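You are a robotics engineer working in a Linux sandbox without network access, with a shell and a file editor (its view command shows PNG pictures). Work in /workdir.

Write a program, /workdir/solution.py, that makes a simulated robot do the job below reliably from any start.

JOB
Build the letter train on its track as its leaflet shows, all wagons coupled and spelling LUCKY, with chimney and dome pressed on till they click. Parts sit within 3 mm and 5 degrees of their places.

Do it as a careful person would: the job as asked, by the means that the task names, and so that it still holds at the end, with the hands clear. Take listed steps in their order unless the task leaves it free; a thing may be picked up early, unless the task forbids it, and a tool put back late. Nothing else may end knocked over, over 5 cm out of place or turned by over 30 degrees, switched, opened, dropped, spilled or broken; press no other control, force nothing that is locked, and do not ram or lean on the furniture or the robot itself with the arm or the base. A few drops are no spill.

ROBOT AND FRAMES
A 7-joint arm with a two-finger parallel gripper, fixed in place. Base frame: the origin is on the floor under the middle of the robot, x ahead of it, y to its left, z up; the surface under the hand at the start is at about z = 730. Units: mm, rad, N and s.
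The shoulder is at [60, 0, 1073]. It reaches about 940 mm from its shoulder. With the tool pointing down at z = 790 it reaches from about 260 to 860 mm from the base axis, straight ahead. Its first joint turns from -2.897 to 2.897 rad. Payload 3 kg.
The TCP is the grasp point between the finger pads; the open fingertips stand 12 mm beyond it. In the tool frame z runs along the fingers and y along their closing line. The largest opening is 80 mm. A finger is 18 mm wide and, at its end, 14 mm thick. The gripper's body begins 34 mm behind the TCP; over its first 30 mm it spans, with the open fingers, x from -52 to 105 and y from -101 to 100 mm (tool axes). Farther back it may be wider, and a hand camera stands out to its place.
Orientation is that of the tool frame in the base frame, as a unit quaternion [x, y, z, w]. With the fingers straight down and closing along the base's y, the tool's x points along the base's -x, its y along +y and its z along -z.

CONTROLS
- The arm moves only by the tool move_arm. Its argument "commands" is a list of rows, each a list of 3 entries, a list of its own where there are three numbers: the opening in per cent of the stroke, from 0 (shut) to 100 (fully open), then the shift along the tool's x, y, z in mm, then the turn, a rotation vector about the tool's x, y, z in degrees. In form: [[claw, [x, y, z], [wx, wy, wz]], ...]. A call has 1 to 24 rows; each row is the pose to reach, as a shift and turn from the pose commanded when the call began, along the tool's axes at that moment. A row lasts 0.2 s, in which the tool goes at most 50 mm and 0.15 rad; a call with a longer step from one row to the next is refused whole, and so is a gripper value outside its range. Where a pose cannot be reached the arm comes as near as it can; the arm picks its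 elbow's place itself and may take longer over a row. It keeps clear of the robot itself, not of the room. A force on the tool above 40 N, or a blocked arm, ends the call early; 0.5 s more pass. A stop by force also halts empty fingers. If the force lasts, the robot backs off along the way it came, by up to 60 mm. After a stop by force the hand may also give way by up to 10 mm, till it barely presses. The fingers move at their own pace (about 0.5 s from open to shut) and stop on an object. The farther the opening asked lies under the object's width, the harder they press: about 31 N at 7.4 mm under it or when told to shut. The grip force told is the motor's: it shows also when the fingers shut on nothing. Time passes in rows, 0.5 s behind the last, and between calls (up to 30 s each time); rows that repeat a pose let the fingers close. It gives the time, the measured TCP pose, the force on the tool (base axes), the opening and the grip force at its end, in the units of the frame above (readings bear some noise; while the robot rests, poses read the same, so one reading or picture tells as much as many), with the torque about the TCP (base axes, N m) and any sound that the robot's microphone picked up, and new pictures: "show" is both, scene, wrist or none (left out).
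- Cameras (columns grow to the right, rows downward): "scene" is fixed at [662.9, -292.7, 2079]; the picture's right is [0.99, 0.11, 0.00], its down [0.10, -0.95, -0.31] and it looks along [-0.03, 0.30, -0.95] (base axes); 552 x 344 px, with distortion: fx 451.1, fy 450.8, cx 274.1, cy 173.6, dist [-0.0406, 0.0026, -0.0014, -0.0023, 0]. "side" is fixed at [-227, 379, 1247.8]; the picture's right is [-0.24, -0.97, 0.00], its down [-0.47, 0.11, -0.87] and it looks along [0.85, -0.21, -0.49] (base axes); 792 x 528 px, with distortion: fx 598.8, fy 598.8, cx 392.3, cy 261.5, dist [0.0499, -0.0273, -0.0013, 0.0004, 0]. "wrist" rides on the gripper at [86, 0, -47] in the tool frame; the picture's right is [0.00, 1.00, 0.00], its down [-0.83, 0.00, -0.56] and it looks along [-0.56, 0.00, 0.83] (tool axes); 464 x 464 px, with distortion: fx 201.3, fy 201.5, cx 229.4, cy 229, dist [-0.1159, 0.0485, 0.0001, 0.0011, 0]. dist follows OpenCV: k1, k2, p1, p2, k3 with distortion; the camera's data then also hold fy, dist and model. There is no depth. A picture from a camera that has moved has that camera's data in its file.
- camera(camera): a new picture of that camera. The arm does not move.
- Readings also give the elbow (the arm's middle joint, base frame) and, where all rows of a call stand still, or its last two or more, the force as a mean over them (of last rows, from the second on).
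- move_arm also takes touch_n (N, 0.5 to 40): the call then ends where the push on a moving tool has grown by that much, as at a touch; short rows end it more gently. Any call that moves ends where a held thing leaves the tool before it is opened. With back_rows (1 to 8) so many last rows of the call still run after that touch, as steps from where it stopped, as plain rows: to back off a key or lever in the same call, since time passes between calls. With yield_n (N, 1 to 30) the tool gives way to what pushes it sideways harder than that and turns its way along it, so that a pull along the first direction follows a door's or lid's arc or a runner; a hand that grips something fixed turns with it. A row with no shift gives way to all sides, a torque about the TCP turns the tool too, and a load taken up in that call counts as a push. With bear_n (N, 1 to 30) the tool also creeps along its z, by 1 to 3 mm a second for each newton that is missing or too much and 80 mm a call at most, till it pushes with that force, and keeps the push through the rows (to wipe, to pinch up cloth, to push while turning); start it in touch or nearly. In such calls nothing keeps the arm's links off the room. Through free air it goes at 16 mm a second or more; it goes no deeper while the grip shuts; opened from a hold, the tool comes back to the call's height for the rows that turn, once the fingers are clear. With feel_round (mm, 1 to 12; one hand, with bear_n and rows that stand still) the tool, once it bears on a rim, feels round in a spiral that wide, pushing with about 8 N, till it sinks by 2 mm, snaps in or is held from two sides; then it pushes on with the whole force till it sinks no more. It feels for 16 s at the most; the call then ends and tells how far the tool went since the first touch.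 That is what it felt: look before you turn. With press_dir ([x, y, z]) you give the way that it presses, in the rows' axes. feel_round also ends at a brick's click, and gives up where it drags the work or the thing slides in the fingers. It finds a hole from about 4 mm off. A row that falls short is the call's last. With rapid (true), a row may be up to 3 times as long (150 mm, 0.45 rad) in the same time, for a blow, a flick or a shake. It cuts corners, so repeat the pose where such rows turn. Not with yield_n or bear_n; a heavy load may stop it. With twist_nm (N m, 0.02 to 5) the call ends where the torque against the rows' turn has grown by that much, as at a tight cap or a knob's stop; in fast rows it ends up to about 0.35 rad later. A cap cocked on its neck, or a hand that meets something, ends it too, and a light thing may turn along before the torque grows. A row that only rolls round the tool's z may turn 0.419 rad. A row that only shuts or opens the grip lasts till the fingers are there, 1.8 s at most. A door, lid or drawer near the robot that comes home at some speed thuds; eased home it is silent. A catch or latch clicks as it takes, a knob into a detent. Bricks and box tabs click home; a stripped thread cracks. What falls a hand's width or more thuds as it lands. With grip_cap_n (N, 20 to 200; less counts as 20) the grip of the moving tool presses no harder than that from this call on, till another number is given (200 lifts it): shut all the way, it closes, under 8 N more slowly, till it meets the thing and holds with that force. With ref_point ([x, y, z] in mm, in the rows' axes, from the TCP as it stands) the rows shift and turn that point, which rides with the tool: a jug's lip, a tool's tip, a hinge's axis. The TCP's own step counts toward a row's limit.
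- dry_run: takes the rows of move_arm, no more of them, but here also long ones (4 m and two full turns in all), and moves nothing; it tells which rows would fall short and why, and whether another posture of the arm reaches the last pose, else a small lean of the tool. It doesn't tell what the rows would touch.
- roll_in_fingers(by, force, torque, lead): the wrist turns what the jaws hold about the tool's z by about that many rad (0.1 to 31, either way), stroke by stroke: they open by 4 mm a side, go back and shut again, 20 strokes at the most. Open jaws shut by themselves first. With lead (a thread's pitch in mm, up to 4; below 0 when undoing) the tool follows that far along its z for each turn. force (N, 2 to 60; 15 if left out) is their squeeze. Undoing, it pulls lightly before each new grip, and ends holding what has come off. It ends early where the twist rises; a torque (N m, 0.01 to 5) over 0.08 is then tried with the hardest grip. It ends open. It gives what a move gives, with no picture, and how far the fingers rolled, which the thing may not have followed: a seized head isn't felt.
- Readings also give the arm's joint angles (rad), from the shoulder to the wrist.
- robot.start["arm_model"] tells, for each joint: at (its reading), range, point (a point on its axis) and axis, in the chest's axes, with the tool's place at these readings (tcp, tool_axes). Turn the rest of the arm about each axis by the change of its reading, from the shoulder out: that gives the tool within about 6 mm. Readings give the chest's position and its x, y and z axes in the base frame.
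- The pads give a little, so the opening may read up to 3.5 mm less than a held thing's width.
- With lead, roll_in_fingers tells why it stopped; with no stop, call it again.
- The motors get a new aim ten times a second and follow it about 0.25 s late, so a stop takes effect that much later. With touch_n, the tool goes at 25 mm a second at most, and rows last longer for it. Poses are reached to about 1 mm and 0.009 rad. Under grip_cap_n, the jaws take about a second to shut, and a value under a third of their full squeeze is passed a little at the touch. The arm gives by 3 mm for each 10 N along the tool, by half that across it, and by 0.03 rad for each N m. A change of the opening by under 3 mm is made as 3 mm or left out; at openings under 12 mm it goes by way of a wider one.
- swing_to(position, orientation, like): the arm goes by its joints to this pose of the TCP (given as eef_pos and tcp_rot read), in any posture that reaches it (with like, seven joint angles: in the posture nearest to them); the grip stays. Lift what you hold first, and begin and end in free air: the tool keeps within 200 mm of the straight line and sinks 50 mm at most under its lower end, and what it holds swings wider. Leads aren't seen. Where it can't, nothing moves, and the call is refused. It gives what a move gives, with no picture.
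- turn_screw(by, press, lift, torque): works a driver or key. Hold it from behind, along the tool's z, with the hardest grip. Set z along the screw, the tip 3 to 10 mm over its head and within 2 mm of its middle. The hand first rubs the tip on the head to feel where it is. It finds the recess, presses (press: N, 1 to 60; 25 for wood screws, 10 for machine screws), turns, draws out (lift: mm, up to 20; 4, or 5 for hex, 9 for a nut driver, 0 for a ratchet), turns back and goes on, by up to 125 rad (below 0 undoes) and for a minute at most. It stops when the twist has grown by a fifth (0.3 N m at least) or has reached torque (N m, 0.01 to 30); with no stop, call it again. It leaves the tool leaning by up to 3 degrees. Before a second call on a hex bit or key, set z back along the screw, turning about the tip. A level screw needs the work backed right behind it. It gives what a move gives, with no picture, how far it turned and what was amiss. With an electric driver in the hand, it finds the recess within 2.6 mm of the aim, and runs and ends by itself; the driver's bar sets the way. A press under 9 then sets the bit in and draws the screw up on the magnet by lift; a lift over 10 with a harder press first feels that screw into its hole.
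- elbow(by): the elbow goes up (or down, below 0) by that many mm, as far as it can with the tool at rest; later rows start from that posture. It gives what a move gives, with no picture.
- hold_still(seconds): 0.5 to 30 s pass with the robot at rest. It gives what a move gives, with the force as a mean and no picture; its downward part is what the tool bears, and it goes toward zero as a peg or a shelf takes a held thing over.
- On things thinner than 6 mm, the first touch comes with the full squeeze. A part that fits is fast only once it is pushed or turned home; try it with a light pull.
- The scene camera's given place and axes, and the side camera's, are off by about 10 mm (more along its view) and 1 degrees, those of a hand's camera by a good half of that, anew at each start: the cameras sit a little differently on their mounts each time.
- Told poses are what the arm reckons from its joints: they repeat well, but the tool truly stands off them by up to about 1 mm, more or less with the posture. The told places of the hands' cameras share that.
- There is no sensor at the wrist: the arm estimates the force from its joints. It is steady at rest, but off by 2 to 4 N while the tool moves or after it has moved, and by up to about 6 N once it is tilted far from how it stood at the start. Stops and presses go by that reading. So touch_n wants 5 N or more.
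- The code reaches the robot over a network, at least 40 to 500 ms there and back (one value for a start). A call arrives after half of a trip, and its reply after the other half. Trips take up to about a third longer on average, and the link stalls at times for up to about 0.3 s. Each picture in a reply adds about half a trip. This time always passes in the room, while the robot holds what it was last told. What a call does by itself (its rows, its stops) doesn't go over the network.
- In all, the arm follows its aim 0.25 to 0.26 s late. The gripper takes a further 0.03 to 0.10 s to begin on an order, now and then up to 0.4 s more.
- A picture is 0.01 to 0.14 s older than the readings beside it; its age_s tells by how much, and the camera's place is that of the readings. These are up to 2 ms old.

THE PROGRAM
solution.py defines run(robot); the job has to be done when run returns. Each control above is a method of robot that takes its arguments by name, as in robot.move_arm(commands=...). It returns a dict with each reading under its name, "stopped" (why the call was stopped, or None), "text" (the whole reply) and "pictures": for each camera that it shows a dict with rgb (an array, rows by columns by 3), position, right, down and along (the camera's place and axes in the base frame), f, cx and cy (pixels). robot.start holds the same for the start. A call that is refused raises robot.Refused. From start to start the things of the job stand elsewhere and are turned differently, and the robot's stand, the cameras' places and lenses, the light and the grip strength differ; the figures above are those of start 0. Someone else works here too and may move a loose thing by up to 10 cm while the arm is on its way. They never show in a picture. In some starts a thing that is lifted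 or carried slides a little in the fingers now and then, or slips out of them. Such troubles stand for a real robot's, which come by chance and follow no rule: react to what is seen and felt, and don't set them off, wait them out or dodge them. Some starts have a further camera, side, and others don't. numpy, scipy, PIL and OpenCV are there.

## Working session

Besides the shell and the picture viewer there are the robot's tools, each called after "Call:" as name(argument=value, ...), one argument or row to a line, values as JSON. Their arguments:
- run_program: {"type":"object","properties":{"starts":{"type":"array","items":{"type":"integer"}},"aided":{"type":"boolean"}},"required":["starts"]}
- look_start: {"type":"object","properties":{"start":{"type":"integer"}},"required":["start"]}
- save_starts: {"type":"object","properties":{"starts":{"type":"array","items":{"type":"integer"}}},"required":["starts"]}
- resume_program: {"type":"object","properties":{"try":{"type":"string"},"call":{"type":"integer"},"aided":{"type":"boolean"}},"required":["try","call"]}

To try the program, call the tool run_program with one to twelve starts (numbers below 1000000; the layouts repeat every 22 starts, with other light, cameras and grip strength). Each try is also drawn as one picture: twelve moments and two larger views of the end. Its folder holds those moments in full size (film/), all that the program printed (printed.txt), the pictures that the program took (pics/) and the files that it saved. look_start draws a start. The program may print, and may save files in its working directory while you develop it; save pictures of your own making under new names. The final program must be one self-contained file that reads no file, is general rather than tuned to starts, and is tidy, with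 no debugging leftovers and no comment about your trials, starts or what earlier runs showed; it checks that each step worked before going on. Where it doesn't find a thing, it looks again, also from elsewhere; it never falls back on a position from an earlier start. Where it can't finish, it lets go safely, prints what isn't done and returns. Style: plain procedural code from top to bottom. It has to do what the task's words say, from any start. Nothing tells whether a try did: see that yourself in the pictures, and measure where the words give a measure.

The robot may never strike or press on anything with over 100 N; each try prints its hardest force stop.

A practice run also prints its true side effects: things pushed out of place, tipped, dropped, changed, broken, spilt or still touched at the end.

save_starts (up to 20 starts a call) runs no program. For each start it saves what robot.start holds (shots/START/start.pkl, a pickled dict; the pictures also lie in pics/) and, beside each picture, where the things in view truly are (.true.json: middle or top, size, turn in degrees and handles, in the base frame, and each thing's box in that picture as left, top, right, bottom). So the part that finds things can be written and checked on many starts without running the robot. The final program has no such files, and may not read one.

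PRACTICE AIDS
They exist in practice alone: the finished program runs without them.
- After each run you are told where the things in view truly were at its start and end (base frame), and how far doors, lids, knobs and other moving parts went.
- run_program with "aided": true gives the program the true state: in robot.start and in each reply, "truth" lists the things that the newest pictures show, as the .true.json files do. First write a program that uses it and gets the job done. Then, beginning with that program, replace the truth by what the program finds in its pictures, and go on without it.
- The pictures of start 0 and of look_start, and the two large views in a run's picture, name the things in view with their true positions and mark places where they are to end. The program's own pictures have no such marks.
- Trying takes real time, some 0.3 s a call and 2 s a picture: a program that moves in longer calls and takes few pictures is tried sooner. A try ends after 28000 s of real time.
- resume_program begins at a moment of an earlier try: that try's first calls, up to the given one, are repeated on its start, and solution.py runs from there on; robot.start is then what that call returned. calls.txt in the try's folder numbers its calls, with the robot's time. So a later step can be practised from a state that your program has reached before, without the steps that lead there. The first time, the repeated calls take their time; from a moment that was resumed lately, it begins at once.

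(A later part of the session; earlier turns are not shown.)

```bash
cd /workdir && grep -a '^mount' runs/026_*/log.txt | cut -c1-120; awk '/^== chassis #41/,/^== wagon #106/' runs/026_start129/log.txt | grep -av 'settle\|travel' | cut -c1-170 | head -50;  awk '/^== boiler #324/,/#413/' runs/026_start129/log.txt | grep -av 'settle\|travel' | cut -c1-170 | head -80; cat dev/pv.py
```

```text
runs/026_start125/log.txt:mount [ 0.23 -2.54  4.6 ] [ 0.4 -0.1 -0.1] white [-0.01 -0.03] [('track', '[ -4.65 -10.79  -0.
runs/026_start128/log.txt:mount [-2.01 -5.   -6.36] [-0.6  0.2 -0. ] white [ 0.02 -0.03] [('track', '[ 1.77 12.33 -0.14]
runs/026_start129/log.txt:mount [-3.61 -1.92  2.25] [-0.  -0.3 -0.4] white [-0.01 -0.07] [('track', '[-19.5   -6.13   0.
runs/026_start130/log.txt:mount [-3.19  2.68  6.96] [ 0.   0.2 -0.3] white [ 0.02 -0.  ] [('track', '[-19.19 -12.72  -0.
runs/026_start131/log.txt:mount [3.75 4.92 8.32] [-0.2  0.  -0.5] white [-0.01 -0.08] [('track', '[ 6.04  7.1  -0.12] [ 
runs/026_start134/log.txt:mount [ 0.08 -0.42  9.93] [0.5 0.  0.2] white [-0.01 -0.04] [('track', '[-3.95 -1.62 -0.29] [ 
runs/026_start135/log.txt:mount [6.49 6.54 4.1 ] [0.1 0.  0.1] white [-0.01 -0.02] [('track', '[-26.82 -15.27  -0.13] [ 
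runs/026_start143/log.txt:mount [ 5.   3.5 -1.1] [ 0.  -0.3 -0. ] white [-0.04 -0.01] [('track', '[  1.48 -12.26   0.07]
== chassis #41 t79 real 279
  examine chassis #41
    refit chassis pic18x3 m796 p0.96 s1.09 e0.77 [-0.09  0.13 -0.24] [ 0.1  0.  -0. ]
   -> True [108.8 404.5 760.5] up [0. 0. 1.] [-0.08  0.14 -0.23] [ 0.1  0.  -0. ]
  plan chassis cost 2.8 y[ 0. -1.  0.] z[ 0.  0. -1.] at[ 0.   0.  20.9] w45.4 o54 tw0 lean 0 q[1.43 0.34 0.   2.66 0.01 0.14 1.75] places 1 1.8s
  pick #48
    refit chassis pic19x1 m727 p0.92 s0.99 e0.81 [-0.12 -0.22  0.14] [-0.2  0.   0. ]
    #55 t139 move_arm z767.8 F[ 0.9 -0.4  2. ] w54.0  
   -> True width 45.4 for 45.4
    refit chassis pic20x1 m492 p0.92 s0.71 e0.72 [-0.26 -0.13  0.27] [-0.3  0.3  0.1]
    refit chassis pic20x1 m501 p0.92 s0.71 e0.73 [-0.46 -0.12  0.18] [-0.2  0.3  0.1]
  in hand True [ 0.17 -0.03  0.27] [0.3 0.3 0.1]
  place track [-181.    0.   18.] up[-0. -0.  1.] lean 0 q[ 0.96  0.65 -0.    1.99 -0.    0.5  -1.37]
  lower #58
      refit chassis pic21x1 m25 p0.54 s0.51 e0.16 [-0.07 -0.5   0.04] [-0.2  0.3  0.1]
      refit chassis pic21x1 m36 p0.56 s0.51 e0.17 [-0.45 -0.67 -0.35] [-0.   0.8  0.3]
    in hand False [0. 0. 0.] [0. 0. 0.]
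   -> False [-1.28  0.88 18.97] [0.4 0.1 0.1]
    refit chassis pic22x1 m19 p0.54 s0.51 e0.15 [-0.07 -0.46  0.05] [-0.5  0.3 -0. ]
    refit chassis pic22x1 m25 p0.56 s0.51 e0.15 [-0.79 -1.03 -0.4 ] [-1.2  0.8  0.4]
  in hand False [0. 0. 0.] [0. 0. 0.]
  set_down_anywhere #62
    #64 t167 move_arm z773.0 F[ 0.  -0.1 -0.6] w45.1 stopped in row 10: the force on the tool changed by as much  
    let_go #64
  examine chassis #66
    #71 t182 swing_to z989.9 F[ 0.9 -0.3  0.4] w80.0  
    #75 t190 swing_to z989.9 F[ 0.9 -1.2  0.1] w80.0  
    refit chassis pic25x3 m855 p0.92 s1.14 e0.85 [ 0.71 -0.13 -5.82] [-0.3 -0.3 -0. ]
   -> True [273.8 269.1 760.7] up [ 0. -0.  1.] [ 0.71 -0.13 -5.82] [-0.3 -0.3 -0. ]
  plan chassis cost 3.6 y[ 0. -1.  0.] z[ 0.  0. -1.] at[ 0.   0.  20.9] w45.4 o54 tw0 lean 0 q[ 0.92  0.27 -0.    2.84 -0.02  0.03 -1.41] places 1 0.1s
  pick #77
    #80 t201 swing_to z989.9 F[0.6 0.  0.5] w54.0  
    refit chassis pic26x1 m736 p0.86 s1.00 e0.86 [-0.4  -0.18 -0.04] [0.3 0.1 0. ]
    #84 t207 move_arm z767.2 F[ 1.  -0.5  1.7] w54.0  
   -> True width 45.4 for 45.4
    refit chassis pic27x1 m455 p0.86 s0.73 e0.66 [-0.26 -0.22  0.27] [-0.   0.1  0. ]
    refit chassis pic27x1 m485 p0.86 s0.73 e0.72 [-0.56 -0.24  0.13] [-0.1  0.1  0. ]
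  in hand True [ 0.53 -0.21  0.13] [0.1 0.1 0. ]
  place track [-181.    0.   18.] up[-0. -0.  1.] lean 0 q[ 0.96  0.65 -0.    1.99 -0.    0.5  -1.37]
  lower #87
      refit chassis pic28x1 m330 p0.87 s0.50 e0.59 [ 0.2  -0.63 -0.25] [-0.3  0.   0. ]
      refit chassis pic28x1 m338 p0.87 s0.50 e0.61 [ 0.34 -0.63 -0.21] [-0.3  0.1  0. ]
    in hand True [-0.21 -0.52 -0.26] [0.3 0.  0. ]
    refit track pic28x1 m1209 p0.57 s0.21 e1.10 [ 0.   -0.05  0.01] [-0. -0. -0.]
    #95 t226 move_arm z768.3 F[ 0.4 -1.2  2.4] w45.4  
   -> True [ 0.59  0.09 -0.41] [-0.1  0.1  0.3]
  drawn 0.6 0.6
  let_go #95
  examine chassis #97
    refit chassis pic31x3 m694 p0.87 s1.02 e0.76 [0.66 0.65 0.26] [-0.  -0.2 -0.1]
== boiler #324 t669 real 802
  examine boiler #324
    refit boiler pic94x3 m332 p0.96 s0.87 e0.53 [-0.37 -0.13 -0.15] [-0.3  0.1 -0.2]
   -> True [226.4 487.6 764.7] up [-0. -0.  1.] [-0.37 -0.13 -0.15] [-0.3  0.1 -0.2]
  plan boiler cost 1.8 y[ 0. -1.  0.] z[ 0.  0. -1.] at[ 0.  0. 23.] w34.1 o43 tw0 lean 0 q[ 1.24  0.49  0.    2.31  0.01  0.34 -0.99] places 1 1.2s
  pick #330
    refit boiler pic95x1 m237 p0.99 s0.77 e0.36 [-0.2  -0.11 -0.32] [ 0.1 -0.1  0.1]
    #335 t701 move_arm z769.0 F[1.4 0.1 1.7] w43.0  
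   -> True width 32.5 for 34.1
    refit boiler pic96x1 m165 p0.75 s0.60 e0.43 [-0.15 -0.36  0.4 ] [ 0.  -0.1 -0.1]
    refit boiler pic96x1 m170 p0.74 s0.60 e0.46 [ 0.17 -0.21  0.59] [ 0.3 -0.2 -0.1]
  in hand True [ 0.2  -0.37  0.4 ] [-0.  -0.1 -0.1]
  place chassis [-20.   0.  28.] up[0. 0. 1.] lean 0 q[ 0.99  0.59  0.    1.99  0.02  0.55 -1.37]
  lower #338
      refit boiler pic97x1 m158 p0.69 s0.57 e0.47 [-0.08 -0.17  0.26] [ 0.1 -0.  -0.1]
      refit boiler pic97x1 m168 p0.66 s0.57 e0.51 [ 0.31 -0.2   0.54] [0.1 0.  0. ]
    in hand True [-0.53  0.13  0.15] [-0.1  0.2  0.1]
    refit chassis pic97x1 m510 p0.83 s0.63 e0.86 [ 0.07 -0.14 -0.16] [-0.  -0.4 -0.2]
    #342 t712 move_arm z798.3 F[ 0.4 -0.2  2.3] w32.5  
   -> True [0.12 0.44 0.43] [-0.   0.1  0.3]
  #343 t714 move_arm z798.2 F[ 2.9 -1.3  3.9] w32.5  
  drawn 1.1 0.5
  let_go #343
  examine boiler #345
    refit boiler pic100x3 m349 p0.93 s0.84 e0.61 [ 0.31 -0.11  0.03] [ 0.  -0.4 -0.1]
   -> True [391.1 508.1 794. ] up [ 0. -0.  1.] [ 0.31 -0.11  0.03] [ 0.  -0.4 -0.1]
  rolled chassis by 0.6 to 0.8 0.7s
  refit chassis pic100x3 m326 p0.78 s0.55 e0.59 [ 0.19  0.16 -0.06] [ 0.3 -0.5  0.3]
== done [-0.11  0.37  0.59] [-0.3  0.1 -0.2]
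true track est [ 0.3 -0.6] | 0.5(1.0) | -0.8(-2.2) | -0.4(-0.3) | 0.2(0.6) | 0.8(1.0) | -0.3(-0.2)
== cab #354 t734 real 863
  examine cab #354
    refit cab pic103x3 m524 p1.00 s0.98 e0.93 [-0.02  0.29  0.14] [0.3 0.1 0.1]
   -> True [288.  407.  767.7] up [-0.  0.  1.] [-0.02  0.29  0.14] [0.3 0.1 0.1]
  plan cab cost 1.6 y[ 0. -1.  0.] z[ 0.  0. -1.] at[ 0.   0.  21.9] w37.7 o47 tw0 lean 0 q[ 1.06  0.42 -0.    2.47 -0.01  0.25 -1.15] places 1 1.8s
  pick #360
    refit cab pic104x1 m459 p1.00 s0.89 e0.94 [ 0.15 -0.2  -0.03] [-0.3 -0.2 -0.1]
    #366 t766 move_arm z768.9 F[1.2 0.7 1.1] w47.0  
   -> True width 38.0 for 37.7
    refit cab pic105x1 m89 p0.28 s0.66 e0.56 [-0.2  -0.3  -0.15] [1.3 0.8 0.3]
    refit cab pic105x1 m83 p0.25 s0.68 e0.54 [ 0.17 -0.19 -1.01] [ 1.4 -1.1  0. ]
  in hand True [-0.1  -0.79 -0.14] [-1.3  0.8  0.3]
  place chassis [31. -0. 28.] up[0. 0. 1.] lean 0 q[ 0.91  0.58 -0.    2.03 -0.01  0.53 -1.43]
  lower #369
    #370 t773 move_arm z823.1 F[ 1.1 -1.8  6.4] w37.7  
      refit cab pic106x1 m-37 p-0.34 s0.32 e0.35 [-0.07 -0.47 -0.07] [0.4 0.3 0. ]
      refit cab pic106x1 m-36 p-0.32 s0.30 e0.32 [-0.17 -0.17  0.69] [-2.   2.8 -2.9]
    in hand False [0. 0. 0.] [0. 0. 0.]
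   -> False [-0.04  0.34 25.33] [0.2 0.  0.1]
    refit cab pic107x1 m-36 p-0.34 s0.32 e0.35 [-0.01 -0.43 -0.12] [ 0.5  0.2 -0.1]
    refit cab pic107x1 m-35 p-0.33 s0.30 e0.33 [-0.25 -0.16  0.72] [-1.7  3.1 -2.8]
  in hand False [0. 0. 0.] [0. 0. 0.]
  set_down_anywhere #372
    #373 t781 move_arm z802.8 F[ 0.4 -0.9 17.7] w38.0  
    #374 t782 move_arm z803.0 F[-0.5  0.1  3.4] w38.0 stopped in row 2: the force on the tool changed by as much a 
    let_go #374
  examine cab #376
    refit cab pic110x3 m-26 p0.09 s0.87 e0.20 [ 2.28 -0.07  0.8 ] [ 0.3 -1.9  0.2]
   -> True [200.5 464.5 777.7] up [-0.  0.  1.] [  2.25  -0.1  -23.95] [ -0.2   0.4 179.7]
  plan cab cost 1.5 y[0. 1. 0.] z[ 0.  0. -1.] at[ 0.   0.  21.9] w37.7 o47 tw0 lean 0 q[ 1.28  0.42 -0.    2.42 -0.01  0.31 -1.06] places 1 1.0s
  pick #384
    refit cab pic111x1 m450 p1.00 s0.89 e0.90 [ 0.39  0.06 -0.11] [-0.   0.1  0.1]
    #393 t822 move_arm z778.4 F[0.  0.3 0.3] w47.0  
   -> True width 38.0 for 37.7
    refit cab pic112x1 m295 p0.99 s0.66 e0.96 [0.   0.28 0.21] [ 0.   0.2 -0.1]
    refit cab pic112x1 m297 p1.00 s0.66 e1.02 [-0.18  0.23  0.43] [-0.1 -0.1 -0.3]
  in hand True [ 0.08 -0.27  0.21] [ 0.  -0.2 -0.1]
  place chassis [31. -0. 28.] up[-0. -0.  1.] lean 0 q[ 0.91  0.58 -0.    2.03 -0.01  0.53 -1.43]
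  lower #396
      refit cab pic113x1 m181 p1.00 s0.31 e0.99 [-0.08  0.09 -0.1 ] [-0.2  0.  -0.1]
      refit cab pic113x1 m181 p1.00 s0.31 e1.01 [-0.22  0.04  0.04] [-0.3 -0.2 -0.3]
    in hand True [-0.16  0.11 -0.31] [-0.2  0.2 -0. ]
    refit chassis pic113x1 m-56 p-0.18 s0.24 e0.24 [ 0.08 -0.33  0.03] [ 0.1 -0.1 -0.1]
    #401 t836 move_arm z799.2 F[ 0.1 -0.5  1.9] w38.0 stopped in row 10: the force on the tool changed by as much  
   -> True [-0.45 -0.52  1.97] [-0.2 -0.   0.2]
  #402 t837 move_arm z799.4 F[ 1.3 -2.1  2. ] w38.0  
  #403 t838 move_arm z799.5 F[ 1.8 -2.3  1.3] w38.0  
  drawn 1.4 0.7
  let_go #403
  examine cab #405
# usage: pv.py RUNDIR n1 n2 ... [-o overlay] [-z zoom crop] [-l labels] [-t NAME crop round that thing] -> /tmp/v.png
from common import *
rd=sys.argv[1]; ns=[int(a) for a in sys.argv[2:] if a.isdigit()]
rd=rd if os.path.isdir(rd) else glob.glob(f'/workdir/runs/{rd}')[0]
ims=[];A=sys.argv
for n in ns:
    cell,(v,)=run_views(rd,[n]);k=3 if '-z' in A or '-t' in A else 1
    im=cv2.resize(v.raw[...,::-1],None,fx=k,fy=k,interpolation=cv2.INTER_CUBIC)
    if '-o' in A:
        T=placed(cell)
        for t in T:
            idx,_=visible_edges(v,t.model,t.pose,[o for o in T if o is not t])
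            for p in project(v,apply(inverse(v.pose)@t.pose,t.model.edges.points[idx])): cv2.circle(im,tuple(((p+.5)*k-.5).round().astype(int).tolist()),0 if k==1 else 1,(255,255,0),-1)
    lab=cv2.resize(COL[v.labels],None,fx=k,fy=k,interpolation=cv2.INTER_NEAREST)
    for x in [im]+[lab]*('-l' in A):
        if '-t' in A:
            t=named(cell,A[A.index('-t')+1])[0];c=project(v,apply(inverse(v.pose),middle_of(t)));a,b=np.clip(c-70,0,324).astype(int)*3;x=x[b:b+420,a:a+420]
        elif k==3: x=x[165*3:375*3,125*3:335*3]
        x=x.copy();cv2.putText(x,str(n),(5,20),0,.7,(255,255,255),2);ims.append(x)
c=min(len(ims),2 if '-z' in A or ('-l' in A and '-t' not in A) else 3)
while len(ims)%c: ims.append(ims[0]*0)
cv2.imwrite('/tmp/v.png',np.vstack([np.hstack(ims[i:i+c]) for i in range(0,len(ims),c)]))
```

```bash
cd /workdir && python dev/pv.py /workdir/runs/026_start129 20 21 28 104 105 106 110 112 113 -o
```

```text
(no output)
```

View /tmp/v.png

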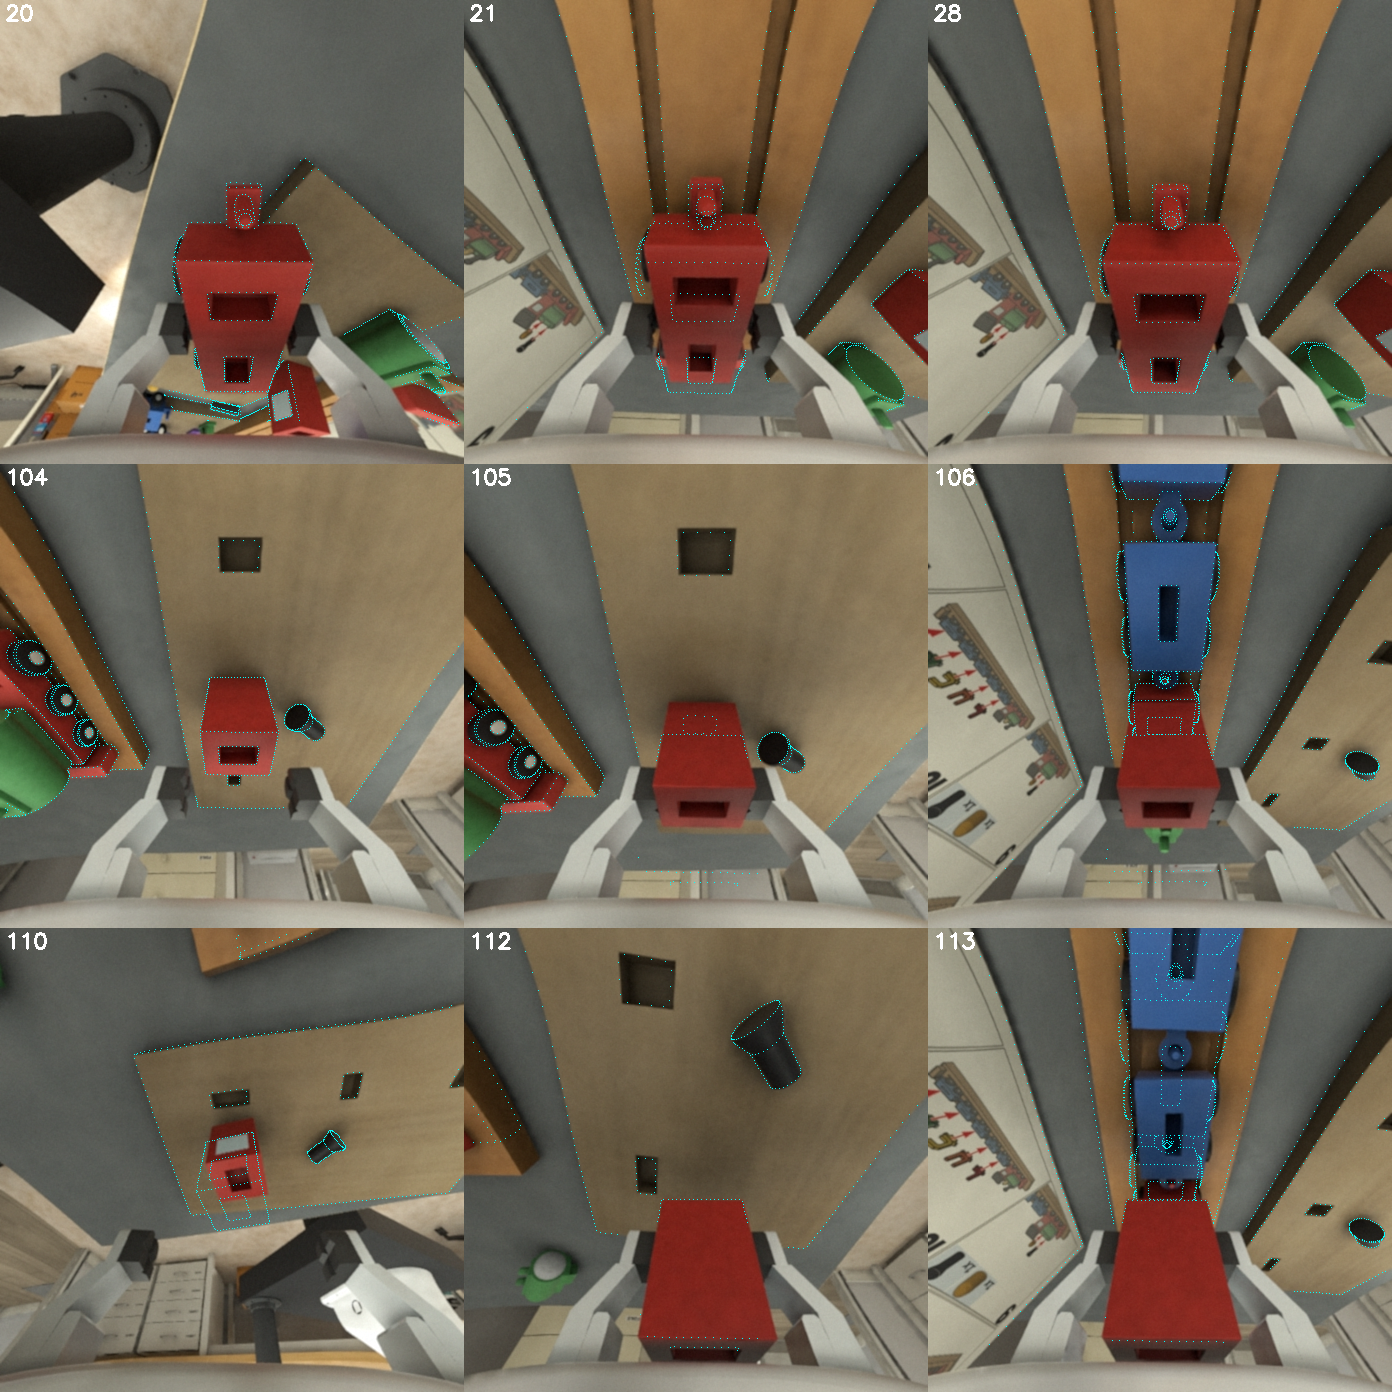

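```bash
cd /workdir && cat src/c4_find.py src/c3_edges.py
```

```text
# ---------------------------------------------------------------- finding things

PADS = np.array([(3, -44.6, 3.3), (3, 44.6, 3.3)])
LEVEL = stiffness((30, 30, .6), (.06, .06, 10))
ROTATIONS = Rotation.random(1500, random_state=1).as_matrix()
FLIPS = frame(rotation=[np.eye(3), *(turn(axis, angle) for axis in (X, Y, Z) for angle in (90, 180, 270)),
                        *(turn(axis, 180) for axis in (X + Y, X - Y))])


def placed(cell, *besides):
    """The things whose poses are known, other than the given ones."""
    return [thing for thing in cell.things if thing.pose is not None and not any(thing is one for one in besides)]


def prepare(cell, view):
    """Brings a picture of the hand camera in line with what is known of its mount and colour cast."""
    view.pose = view.told @ cell.mount
    tool = view.told @ inverse(cell.lens)
    hidden = np.zeros(view.image.shape[:2], np.uint8)
    draw_hulls(hidden, view, tool, [solid.corners for solid in hand_solids(view.width, 1)[:6]])
    palm = project(view, apply(inverse(view.pose) @ tool, grid([20], np.arange(-90, 91, 10), [-33])))
    cv2.fillPoly(hidden, [np.vstack([palm, view.size * (2, 2), view.size * (-1, 2)]).astype(np.int32)], 1)
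    view.hidden = cv2.dilate(hidden, np.ones((5, 5))) > 0
    label_pixels(view, cell.white)
    rays = rays_of(view, grid(np.arange(0, view.size[1], 4), np.arange(0, view.size[0], 4))[:, ::-1] + 1.5)
    for thing in placed(cell):
        if thing.model.paint in (BOARD, WOOD):
            seen = inverse(thing.pose) @ view.pose
            wooden = np.isfinite(cast(thing.model, seen[:3, 3], rays @ seen[:3, :3].T)[0]).astype(np.uint8)
            wooden = cv2.resize(cv2.erode(wooden.reshape(-1, (view.size[0] + 3) // 4), None), view.size)
            view.labels[(wooden > 0) & (view.labels == GREY)] = BLACK
    return view


def mount_from_pads(cell, views):
    """A first correction of the hand camera's mount, from where the dark pads of the open fingers show."""
    light = np.array([view.image.max(2) / np.percentile(view.image[380:].max(2), 80) for view in views])
    dark = cv2.morphologyEx((np.percentile(light, 85, axis=0) < .5).astype(np.uint8), cv2.MORPH_OPEN, np.ones((5, 5)))
    dark[:265], dark[390:] = 0, 0
    count, _, stats, centres = cv2.connectedComponentsWithStats(dark)
    if count < 3:
        return np.eye(4)
    centres = centres[1 + np.argsort(-stats[1:, cv2.CC_STAT_AREA])[:2]]
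    centres, shift = centres[np.argsort(centres[:, 0])], np.zeros(3)
    pads = apply(inverse(cell.lens), PADS)
    for _ in range(4):
        now = project(views[0], pads - shift).ravel()
        rates = np.stack([project(views[0], pads - shift - axis).ravel() - now for axis in np.eye(3)], 1)
        shift = shift + np.linalg.lstsq(rates, centres.ravel() - now, rcond=None)[0]
    return frame(shift) if length(shift) < 35 else np.eye(4)


def refine_mount(cell, views, reaches):
    """Fits the hand camera's mount and the poses of all things together."""
    things, first = placed(cell), cell.mount
    for count, reach in enumerate(reaches):
        if count % 2 == 0:
            visible = [(number, view, visible_edges(view, thing.model, thing.pose, placed(cell, thing))[0])
                       for number, thing in enumerate(things) for view in facing(views, thing.model, thing.pose, 8)]
        matrix, vector = np.zeros((6 + 6 * len(things),) * 2), np.zeros(6 + 6 * len(things))
        matrix[:6, :6] = stiffness(2, .6)
        vector[:6] = -matrix[:6, :6] @ untwist(inverse(first) @ cell.mount)
        for number, thing in enumerate(things):
            own = slice(6 + 6 * number, 12 + 6 * number)
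            matrix[own, own] = LEVEL if thing.model.flat else stiffness(3, 6)
            if thing.model.flat:
                vector[own] = -LEVEL @ untwist(inverse(levelled(thing.pose)) @ thing.pose)
        for number, view, index in visible:
            if len(index) > 4:
                more_matrix, more_vector, lever = edge_equations(view, things[number].model, things[number].pose, index, reach)
                link, own = np.c_[-lever, np.eye(6)], np.r_[0:6, 6 + 6 * number:12 + 6 * number]
                matrix[np.ix_(own, own)] += link.T @ more_matrix @ link
                vector[own] += link.T @ more_vector
        steps = twist(np.linalg.solve(matrix, vector).reshape(-1, 6))
        cell.mount = cell.mount @ steps[0]
        for thing, step in zip(things, steps[1:]):
            thing.pose = thing.pose @ step
        for view in views:
            view.pose = view.told @ cell.mount


def levelled(pose):
    return frame((*pose[:2, 3], TABLE), turn(Z, np.degrees(np.arctan2(pose[1, 0], pose[0, 0]))))


def facing(views, model, pose, count):
    """The views that show the most of a thing."""
    shown = []
    for view in views:
        points = apply(inverse(view.pose) @ pose, model.probes.points[::7])
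        pixels = np.clip(project(view, points), 0, view.size - 1).astype(int)
        free = (pixels > 0).all(1) & (pixels < view.size - 1).all(1) & ~view.hidden[pixels[:, 1], pixels[:, 0]]
        shown.append((free * (points[:, 2] > 20) / length(points)).mean())
    return [views[index] for index in np.argsort(shown)[::-1][:count] if shown[index] > .25 * max(shown) > 0]


def find_flat(model, views, guesses, others):
    """The best place for a flat thing near any of the guesses, and the share of it that the pictures bear out."""
    evidence = gather_evidence(views, model, others)
    poses, scores = climb(model, guesses, evidence, [(150, 15, 4), (40, 8, 2), (10, 4, 1), (5, 2, .5)])
    return poses[0], scores[0] / model.aspects.areas.max()


def level_poses(origin, xs, ys, headings):
    x, y, heading = grid(xs, ys, headings).T
    return origin @ frame(np.c_[x, y, 0 * x], turn(Z, heading))


def colour_peaks(model, evidence, bench, count):
    """Places over the bench at which the views agree on the model's main paint."""
    ranges = np.arange(-680, 620, 7), np.arange(-400, 200, 7), np.arange(7, 100, 12)
    points = apply(bench, grid(*ranges))
    votes, watchers = np.zeros(len(points)), 1
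    for item in evidence:
        seen = apply(inverse(item.view.pose), points).astype(np.float32)
        says = read_evidence(item, seen, model.paint) * np.minimum(300 / length(seen), 1) ** 2
        votes, watchers = votes + says, watchers + np.abs(says)
    votes = np.maximum(votes / watchers - .2, 0).reshape([len(values) for values in ranges])
    votes = ndimage.gaussian_filter(votes, .3 * model.radius / np.array([7, 7, 12]), mode="constant")
    peaks = np.flatnonzero((votes == ndimage.maximum_filter(votes, (5, 5, 9))) & (votes > max(.2 * votes.max(), .002)))
    return points[peaks[np.argsort(-votes.ravel()[peaks])[:count]]]


def distinct(model, poses, count):
    """The first of the poses that differ from one another."""
    kept = []
    for pose in poses:
        distances, angles = gap(pose @ model.twins, np.array(kept).reshape(-1, 1, 4, 4))
        if len(kept) < count and not ((distances < 7) & (angles < 20)).any():
            kept.append(pose)
    return kept


def judge(model, pose, views, others, evidence):
    """How well a pose explains the pictures: a merit to compare poses by, and the shares of paint and edges found."""
    area = rate(model, pose[None], evidence)[0]
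    shown = rate(model, pose[None], [Bag(view=item.view, maps=np.abs(item.maps), offsets=item.offsets) for item in evidence])[0]
    gain, edges = edge_support(model, pose, views, others)
    scale = sum(view.focal[0] / length(apply(pose, model.middle) - view.pose[:3, 3]) for view in views)
    return Bag(pose=pose, merit=area / 8 + gain / scale, paint=area / max(shown, 1), edges=edges,
               shown=shown / model.aspects.areas.mean())


def best_fit(model, poses, views, others, evidence, **options):
    fits = [judge(model, refine(model, pose, views, others, **options), views, others, evidence) for pose in poses]
    return max(fits, key=lambda fit: fit.merit)


def polish(model, fit, views, others, evidence):
    """Where the paint fits but the edges don't, as beside a shadow, tries many poses close by."""
    random = np.random.default_rng(0)
    for _ in range(4):
        if fit.edges > .6 or fit.paint < .4:
            break
        flips = frame(rotation=[np.eye(3), turn(Z, 90), turn(X, 180), turn(X + Y, 180)])[random.integers(4, size=12)]
        steps = twist(random.normal(size=(12, 6)) * (2, 2, 2, .2, .2, .2)) @ flips
        poses = off_table(model, fit.pose @ frame(model.middle) @ steps @ frame(-model.middle))
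        other = best_fit(model, poses, views, others, evidence, reaches=(10, 8, 6, 4, 3, 2, 2))
        fit = max(fit, other, key=lambda fit: fit.merit)
    return fit


def search_near(model, place, views, others, evidence):
    """The best pose of a part near a place, however it is turned."""
    views = facing(views, model, frame(place - model.middle), 6)
    evidence = [item for item in evidence if any(item.view is view for view in views)]
    if not views:
        return None
    rotations = np.vstack([ROTATIONS[:300 if model.round else None], turn(Z, np.arange(0, 360, 10))])
    poses = frame(place, rotations) @ frame(-model.middle)
    poses = climb(model, poses, evidence[:4], [(200, 4, 8), (60, 3, 8), (30, 2, 5)])[0]
    flipped = poses[0] @ frame(model.middle) @ FLIPS @ frame(-model.middle)
    poses = np.vstack([distinct(model, poses, 8), flipped])
    poses, scores = climb(model, poses, evidence, [(20, 3, 6), (20, 2, 4), (12, 1, 3), (12, .7, 2)])
    fit = best_fit(model, distinct(model, poses[scores >= scores[0] - .2 * abs(scores[0])], 5), views, others, evidence)
    upright = frame(apply(fit.pose, model.middle), levelled(fit.pose)[:3, :3]) @ frame(-model.middle)
    grounded = [frame((*upright[:2, 3], height), upright[:3, :3]) for height in (TABLE - model.low[2], TABLE + BOARD_TOP)]
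    fit = best_fit(model, [fit.pose, fit.pose @ frame(rotation=turn(Z, 180)), *grounded], views, others, evidence)
    return polish(model, fit, views, others, evidence)


def search(cell, thing, views, tries=3):
    """The best fit of a part anywhere on the bench, among the pixels that no other thing explains."""
    others = placed(cell, thing)
    evidence = gather_evidence(views, thing.model, others)
    fits = [search_near(thing.model, place, views, others, evidence)
            for place in colour_peaks(thing.model, evidence, cell.bench, tries)]
    heights = map_heights(cell, 4, [thing])
    resting = [fit for fit in fits if fit and headroom(heights, fit.pose[None], thing.model.probes.points)[0] < 8]
    return max(resting, key=lambda fit: fit.merit, default=None)


def stiffness(shift, degrees):
    """How firmly a pose is known, from its likely error along and about the thing's own axes."""
    return np.diag(1 / np.r_[np.broadcast_to(shift, 3), np.radians(np.broadcast_to(degrees, 3))] ** 2)


def adjoint(pose):
    rotation, position = pose[:3, :3], pose[:3, 3]
    return np.block([[rotation, np.cross(position, rotation.T).T], [np.zeros((3, 3)), rotation]])


def visible_edges(view, model, pose, others):
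    """Indices of the model's edge points that the view shows, and which of them are on an outline."""
    edges, eye = model.edges, apply(inverse(pose), view.pose[:3, 3])
    toward = unit(eye - edges.points)
    left, right = (toward * edges.left).sum(1), (toward * edges.right).sum(1)
    outline = left * right < 0
    points = apply(inverse(view.pose) @ pose, edges.points)
    pixels = project(view, points)
    index = np.flatnonzero(np.where(edges.sharp, np.maximum(left, right) > .05, outline) & (points[:, 2] > 20)
                           & (pixels > 4).all(1) & (pixels < view.size - 5).all(1))
    index = index[~view.hidden[tuple(pixels[index].astype(int).T[::-1])]]
    for body, body_pose, slack in [(model, pose, .6)] + [(other.model, other.pose, 1.5) for other in others]:
        relative = inverse(body_pose) @ pose
        origin, targets = apply(relative, eye), apply(relative, edges.points[index])
        rays = unit(targets - origin)
        near = np.flatnonzero(length(np.cross(rays, body.middle - origin)) < body.radius)
        if len(near):
            index = np.delete(index, near[cast(body, origin, rays[near])[0] < length(targets[near] - origin) - slack])
    return index, outline[index]


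def match_edges(view, model, pose, index, reach):
    """Seeks the picture's edge across each edge point: its offset in pixels, and how the pose would move it."""
    seen = inverse(view.pose) @ pose
    local = model.edges.points[index]
    pixels = project(view, apply(seen, local))
    rates = np.stack([(project(view, apply(seen, local + .02 * axis)) - pixels) / .02 for axis in np.eye(3)], 2)
    along = (rates @ model.edges.tangents[index, :, None])[..., 0]
    span, along = length(along) * model.edges.share[index], unit(along)
    across = along[:, ::-1] * (-1, 1)
    offsets = np.arange(-reach - 1, reach + 1.01, .5)
    samples = pixels[:, None] + offsets[:, None] * across[:, None]
    profile = sum(look_up(view.image, samples + aside * along[:, None]) for aside in (-.8, 0, .8)) / 3
    slope = length(profile[:, 3:] - profile[:, :-3]) / 1.5
    offsets, middle = offsets[2:-3] + .25, slope[:, 1:-1]
    peaks = (middle >= slope[:, :-2]) & (middle > slope[:, 2:])
    best = (peaks * middle / (middle + 15) * np.exp(-.5 * (offsets / (.6 * reach)) ** 2)).argmax(1)
    rows = np.arange(len(best))
    before, peak, after = slope[rows, best], slope[rows, best + 1], slope[rows, best + 2]
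    offset = offsets[best] + .25 * (before - after) / np.minimum(before - 2 * peak + after, -1e-6)
    push = (across[:, None] @ rates)[:, 0]
    return Bag(offset=np.where(peaks[rows, best], offset, reach), rates=np.c_[push, np.cross(local, push)], span=span,
               clear=peaks[rows, best] * peak ** 2 / (peak ** 2 + 7 ** 2))


def edge_equations(view, model, pose, index, reach):
    """Normal equations for a small twist of the pose, allowing for the view's own small error."""
    match = match_edges(view, model, pose, index, reach)
    weight = 3 * match.clear * np.minimum(match.span / 2.5, 1) / (1 + (match.offset / (.4 * reach)) ** 2) ** 2
    matrix, vector = match.rates.T @ (match.rates * weight[:, None]), match.rates.T @ (weight * match.offset)
    lever = adjoint(inverse(pose) @ view.pose)
    soften = np.linalg.inv(np.eye(6) + matrix @ lever @ np.linalg.inv(stiffness(.12, .03)) @ lever.T)
    return soften @ matrix, soften @ vector, lever


def refine(model, pose, views, others=(), firm=None, reaches=(5, 4, 3, 2, 2)):
    """The pose that lays the model's edges on the pictures', held to the given pose by firm."""
    firm = stiffness(8, 20) if firm is None else firm
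    start, visible = pose, []
    for count, reach in enumerate(reaches):
        if count % 2 == 0:
            visible = [(view, visible_edges(view, model, pose, others)[0]) for view in views]
        matrix, vector = firm.copy(), -firm @ untwist(inverse(start) @ pose)
        for view, index in visible:
            if len(index) > 4:
                more_matrix, more_vector, _ = edge_equations(view, model, pose, index, reach)
                matrix, vector = matrix + more_matrix, vector + more_vector
        pose = pose @ twist(np.linalg.solve(matrix, vector))
    return pose


def edge_support(model, pose, views, others=()):
    """The length of edges found where the pose puts them, less a share of those missing; and the share found."""
    found, expected = 0, 1e-6
    for view in views:
        index, outline = visible_edges(view, model, pose, others)
        if len(index) > 4:
            match = match_edges(view, model, pose, index, 2)
            found += (match.span * match.clear * np.exp(-(match.offset / .8) ** 2)).sum()
            expected += (match.span * np.where(outline, 1, .6)).sum()
    return found - .35 * expected, found / expected
```

```bash
cd /workdir && cat src/e_look.py; cat dev/common.py
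```

```text
# ---------------------------------------------------------------- looking

STATIONS = np.array([(-440, -150), (-235, -150), (-30, -150), (175, -150), (380, -150), (540, -120), (400, 20),
                     (130, 0), (-130, 0), (-400, 20), (-600, -150)])


def take_view(cell):
    view = make_view(cell.robot.camera(camera="wrist")["pictures"]["wrist"])
    view.width = cell.width
    return prepare(cell, view)


def inspect(cell, target, distance, count, earlier=()):
    """Pictures of a point from about that distance, from sides that differ as much as the arm allows."""
    open_wide(cell)
    bearing, rise, offset, scale = grid(np.arange(0, 360, 15), (35, 50, 65, 80), (6, 22, 38), (1, 1.4)).T
    lean = 90 - rise - offset
    rotations = turn(Z, bearing) @ turn(Y, 180 - lean)
    sights = rotations @ np.stack([-np.sin(np.radians(offset)), 0 * offset, np.cos(np.radians(offset))], 1)[..., None]
    sights = sights[..., 0]
    eyes = target - sights * distance * scale[:, None]
    poses = frame(eyes - rotations @ cell.lens[:3, 3], rotations)
    joints, strain = solve_joints(cell.arm, poses)
    heights = map_heights(cell, 10)
    way = target + np.linspace(.3, .7, 20)[:, None, None] * (eyes - target)
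    hidden = (way[..., 2] < heights[map_cells(way)] - 12).any(0)
    cost = strain + np.abs(lean) / 50 + np.abs(rise - 52) / 50 + 2 * (scale - 1) + 2 * hidden
    cost[headroom(heights, poses, carried_points(cell)) < 14] = np.inf
    used, views = [unit(target - view.told[:3, 3]) for view in earlier], []
    for _ in range(count + 3):
        if len(views) == count or not np.isfinite(cost).any():
            break
        alike = np.max([np.maximum(sights @ sight, .45) for sight in used], 0) if used else 0
        best = np.argmin(cost + 6 * alike + .25 * length(joints - cell.joints))
        cost[best] = np.inf
        if travel(cell, poses[best], joints[best]):
            views.append(take_view(cell))
            used.append(sights[best])
    return views


def parts_of(cell):
    return [thing for thing in cell.things if not thing.model.flat]


def middle_of(thing):
    return apply(thing.pose, thing.model.middle)


def riders_of(cell, base):
    """All that sits on a thing, each after what it sits on."""
    direct = [part for part in parts_of(cell) if part.seated and part.seat.base is base]
    return direct + [rider for part in direct for rider in riders_of(cell, part)]


def home_of(thing):
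    """Where a thing belongs, counted from the track as it lies."""
    return home_of(thing.seat.base) @ thing.seat.offset if thing.seat else thing.pose


def vehicle_of(part):
    return vehicle_of(part.seat.base) if part.seat.base.seat else part


def is_sound(fit):
    """Whether enough of a thing's edges are found; the better its paint shows, the fewer will do."""
    return fit is not None and fit.edges > (
        .52 if fit.shown < .15 else np.interp(fit.paint, (.1, .2, .7, .9), (.6, .45, .45, .36)))


def is_belied(fit):
    """Whether the pictures show the place of a thing, and not the thing."""
    return fit is not None and fit.shown > .3 and fit.paint < 0 and fit.edges < .45


def refit(cell, thing, views, firm=None, reaches=(5, 4, 3, 2, 2)):
    """A fit of a thing about where it is thought to be; None if the views don't show that place."""
    model, others = thing.model, placed(cell, thing)
    views = facing(views, model, thing.pose, 6)
    if views:
        pose = refine(model, thing.pose, views, others, firm, reaches)
        return judge(model, pose, views, others, gather_evidence(views, model, others, middle_of(thing)))


def update(cell, thing, views, firm=None):
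    """Corrects a thing's pose from the views; False if they don't bear it out."""
    fit = refit(cell, thing, views, firm)
    if is_sound(fit):
        thing.pose = fit.pose
    return is_sound(fit)


def hold_of(thing):
    """How firmly a thing that others sit on is held to its known pose."""
    return stiffness((.3, 1, .4), (.1, .05, .15)) if thing.model.flat else stiffness((1.5, 1.5, .4), (.5, .5, 1.5))


def follow_vehicle(cell, vehicle, views):
    """Finds how far a vehicle has rolled along the track, by its own edges and those of all that it carries."""
    group = [(part, part.pose, facing(views, part.model, part.pose, 4)) for part in [vehicle] + riders_of(cell, vehicle)]
    along = vehicle.seat.base.pose[:3, 0]

    def roll(by):
        for part, pose, _ in group:
            part.pose = shifted(pose, by * along)
        return sum(edge_support(part.model, part.pose, near, placed(cell, part))[0] for part, _, near in group) - abs(by)

    roll(max(np.arange(-6, 6.1, .6), key=roll))


def examine(cell, part, expected=False):
    """Takes close pictures of a part and finds anew how it lies. Gives the views, or None if the part is lost."""
    model, others, place = part.model, placed(cell, part), middle_of(part)
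    views = inspect(cell, place, 105 + model.radius, 3)
    fits = [refit(cell, part, views)]
    if not (expected and is_sound(fits[0]) and fits[0].edges > .6):
        fits.append(search_near(model, place, views, others, gather_evidence(views, model, others, place)))
    fit = max(filter(None, fits), key=lambda fit: fit.merit, default=None)
    if not is_sound(fit):
        return lose(part)
    part.pose = fit.pose
    return views


def find_bench(cell):
    """The track's rough place, as a frame that has the robot on its -y side. None if no picture shows it."""
    span = np.arange(-900, 901, 40)
    guesses = level_poses(frame(Z * TABLE), span, span, np.arange(0, 360, 12))
    guesses = guesses[np.abs(length(guesses[:, :2, 3]) - 600) < 330]
    pictures = list(cell.robot.start["pictures"].values())
    for bearing in (40, -10, -60, 90, None):
        views = [make_view(picture) for picture in pictures]
        for view in views:
            view.hidden = np.zeros(view.image.shape[:2], bool)
            label_pixels(view, find_white([view]))
        pose, share = find_flat(cell.models["track"], views, guesses, [])
        if share > .13:
            return pose @ frame(rotation=turn(Z, 180 * (apply(inverse(pose), cell.arm.shoulder)[1] > 0)))
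        if bearing is not None:
            lookout = frame(rotation=turn(Z, bearing)) @ frame((430, 0, 1150), turn(Y, 180) @ turn(Z, 180))
            travel(cell, lookout, solve_joints(cell.arm, lookout[None])[0][0])
            pictures = [cell.robot.camera(camera=name)["pictures"][name] for name in ("scene", "wrist")]


def tour(cell, stations):
    """Pictures of these (x, y) of the bench."""
    return [view for x, y in stations for view in inspect(cell, apply(cell.bench, (x, y, 25)), 260, 3)]


def find_furniture(cell, views):
    """Finds the track, the two boards and the leaflet. False if one of them doesn't show."""
    def find(name, xs, ys, headings=np.arange(-18, 19, 6)):
        thing = named(cell, name)[0]
        model, others = thing.model, placed(cell, thing)
        pose, share = find_flat(model, views, level_poses(cell.bench, xs, ys, headings), others)
        thing.pose = refine(model, pose, facing(views, model, pose, 8), others, LEVEL, (8, 6, 4, 3))
        shares.append(share)
        return apply(inverse(cell.bench), thing.pose[:3, 3])[0]

    shares, xs, ys = [], np.arange(-600, 401, 25), np.arange(-300, -80, 25)
    find("track", np.arange(-140, 141, 20), np.arange(-120, 121, 20), (-12, 0, 12, 168, 180, 192))
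    one = find("engine board", xs, ys)
    between = (one + find("engine board", xs[np.abs(xs - one) > 340], ys)) / 2
    find("engine board", between - np.arange(150, 301, 25), ys)
    find("letter board", between + np.arange(150, 301, 25), ys)
    find("leaflet", np.arange(-300, 301, 25), np.arange(20, 260, 20))
    return min(shares[:-1]) > .08 and shares[-1] > .02


def take_stock(cell, views):
    """Drops the poses that the views speak against, and searches them for every part that is missing."""
    for part in parts_of(cell):
        if part.pose is not None and part is not cell.held and is_belied(refit(cell, part, views)):
            lose(part)
    for part in parts_of(cell):
        if part.pose is None:
            fit = search(cell, part, views)
            if fit and fit.edges > .2 and fit.merit > 0:
                part.pose, part.doubtful = fit.pose, fit.edges < .55 or fit.paint < .3
    for part in parts_of(cell):
        if part.pose is not None and part.doubtful:
            part.doubtful = False
            examine(cell, part)


def survey(cell):
    """Finds all things, and learns how the hand camera sits. False if the track can't be found."""
    cell.bench = find_bench(cell)
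    if cell.bench is None:
        return False
    things = cell.things
    cell.things = [Bag(model=cell.models["leaflet"], pose=cell.bench @ frame((x, 60, 0))) for x in (-200, 200)]
    cell.things += [Bag(model=join_slab(), pose=cell.bench @ frame((x, y, 0))) for x, y in grid((-400, 0, 400), [-150])]
    views = tour(cell, STATIONS[:5])
    cell.things = things
    cell.white, cell.mount = find_white(views), mount_from_pads(cell, views)
    if not find_furniture(cell, [prepare(cell, view) for view in views]):
        return False
    refine_mount(cell, views, (5, 4, 3, 3, 2, 2))
    take_stock(cell, [prepare(cell, view) for view in views])
    return True


def join_slab():
    return Bag(skin=Bag(points=grid(np.arange(-200, 200, 8), np.arange(-220, 220, 8), [80])), paint=None)


def look_for(cell, part):
    """Looks for a lost part: around where it was last seen, then all over the bench and beyond. True if found."""
    stations = list(STATIONS)
    if part.last_seen is not None:
        last = apply(inverse(cell.bench), part.last_seen)[:2]
        stations = [last] + sorted(stations, key=lambda station: length(station - last))
    for station in stations:
        take_stock(cell, tour(cell, [station]))
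        if part.pose is not None:
            return True
    return False


def named(cell, name):
    return [thing for thing in cell.things if thing.name == name]


import sys,pickle,glob,time,os,json
SRC='/workdir/src/'
for _f in sorted(glob.glob(SRC+'[a-z]*.py')): exec(compile(open(_f).read(),_f,'exec'),globals())
sys.path.insert(0,'/workdir/dev');from mont import mont
np.set_printoptions(suppress=True,linewidth=200,precision=2)
NAMES={'display track':'track','engine chassis':'chassis','engine boiler':'boiler','engine cab':'cab','cab roof':'roof','train wagon':'wagon','red letter':'L','orange letter':'U','yellow letter':'C','green letter':'K','purple letter':'Y','engine chimney':'chimney'}
SURV={int(f.split('start')[1].split('/')[0]):f for f in sorted(glob.glob('/workdir/runs/00[78]_*/survey.pkl'))}
SURV=dict(sorted(SURV.items()))
M=make_models()
def load(s):
    d=pickle.load(open(SURV[s],'rb'));V=[]
    for x in d['views']:
        v=make_view(x['p']);v.tool=x['tool'];v.width=x['width'];V.append(v)
    return V,d['start']
def true_pose(t):
    m=M[NAMES[t['name']]];R=turn(Z,t['yaw']);return frame(np.array(t['centre'])-R@m.middle,R)
COL=np.array([(128,128,128),(40,90,130),(90,160,220),(255,255,150),(0,0,0),(0,0,255),(0,128,255),(0,230,255),(0,170,0),(255,80,0),(180,0,140),(255,255,255),(255,0,255)],np.uint8)
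def canvas(lo,hi,n=900):
    im=np.full((n,n,3),255,np.uint8);lo=np.array(lo,float);hi=np.array(hi,float)
    f=lambda p:(((np.asarray(p)-lo)/(hi-lo)*(1,-1)+(0,1))*n).astype(int)
    for g in np.arange(-3,3,.5):
        x,y=f((g,g));cv2.line(im,(int(x),0),(int(x),n),(220,220,220));cv2.line(im,(0,int(y)),(n,int(y)),(220,220,220));cv2.putText(im,str(g),(int(x),n-5),0,.4,(0,0,0));cv2.putText(im,str(g),(0,int(y)),0,.4,(0,0,0))
    def put(P,c):
        for p in f(P): cv2.circle(im,(int(p[0]),int(p[1])),1,[int(a) for a in c],-1)
    return im,put
def run_views(run,ns):
    run=run if os.path.isdir(run) else glob.glob(f'/workdir/runs/{run}')[0]
    fs=sorted([f for f in glob.glob(run+'/pics/*_wrist.png') if not os.path.basename(f).startswith('000_')],key=lambda f:int(os.path.basename(f).split('_')[0]))
    shots={s['n']:s for s in pickle.load(open(run+'/shots.pkl','rb'))};st=pickle.load(open(run+'/cell.pkl','rb'))
    s=shots[ns[-1]]
    cell=Bag(things=[Bag(name=a,model=M[a],pose=p,seated=False,doubtful=False,last_seen=None,seat=None) for a,p in s['things'] if a],mount=s['mount'] if ns[-1]>20 else st['mount'],white=st['white'],bench=st['bench'],lens=st['lens'],held=None,table=TABLE,models=M,shunned=[],hand=make_hand())
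    cell.arm=make_arm(pickle.load(open(f"/workdir/shots/{int(run.split('start')[1])%22}/start.pkl",'rb')))
    V=[]
    for n in ns:
        j=json.load(open(fs[n-1][:-3]+'json'));j['rgb']=cv2.imread(fs[n-1])[...,::-1].copy();v=make_view(j);v.raw=j['rgb'];v.width=shots[n]['width'];v.tool=shots[n]['tool'];V.append(prepare(cell,v))
    return cell,V
def D(a,b):
    u=untwist(inverse(a)@b);return f'{u[:3].round(2)} {np.degrees(u[3:]).round(1)}'
def F(f): return 'None' if f is None else f'm{f.merit:.0f} p{f.paint:.2f} s{f.shown:.2f} e{f.edges:.2f}'
def resurvey(run,n=15):
    cell,V=run_views(run,list(range(1,n+1)))
    cell.things=[Bag(name=a,model=M[a],pose=None,seated=False,doubtful=False,last_seen=None,seat=None) for a in ["track", "engine board", "letter board", "leaflet", "chassis", "cab", "L", "boiler", "K",*["wagon"] * 5, "Y", "C", "dome", "U", "roof", "chimney"]]
    cell.mount=np.eye(4);cell.mount=mount_from_pads(cell,V)
    ok=find_furniture(cell,[prepare(cell,v) for v in V]);refine_mount(cell,V,(5,4,3,3,2,2))
    return cell,[prepare(cell,v) for v in V],ok
```

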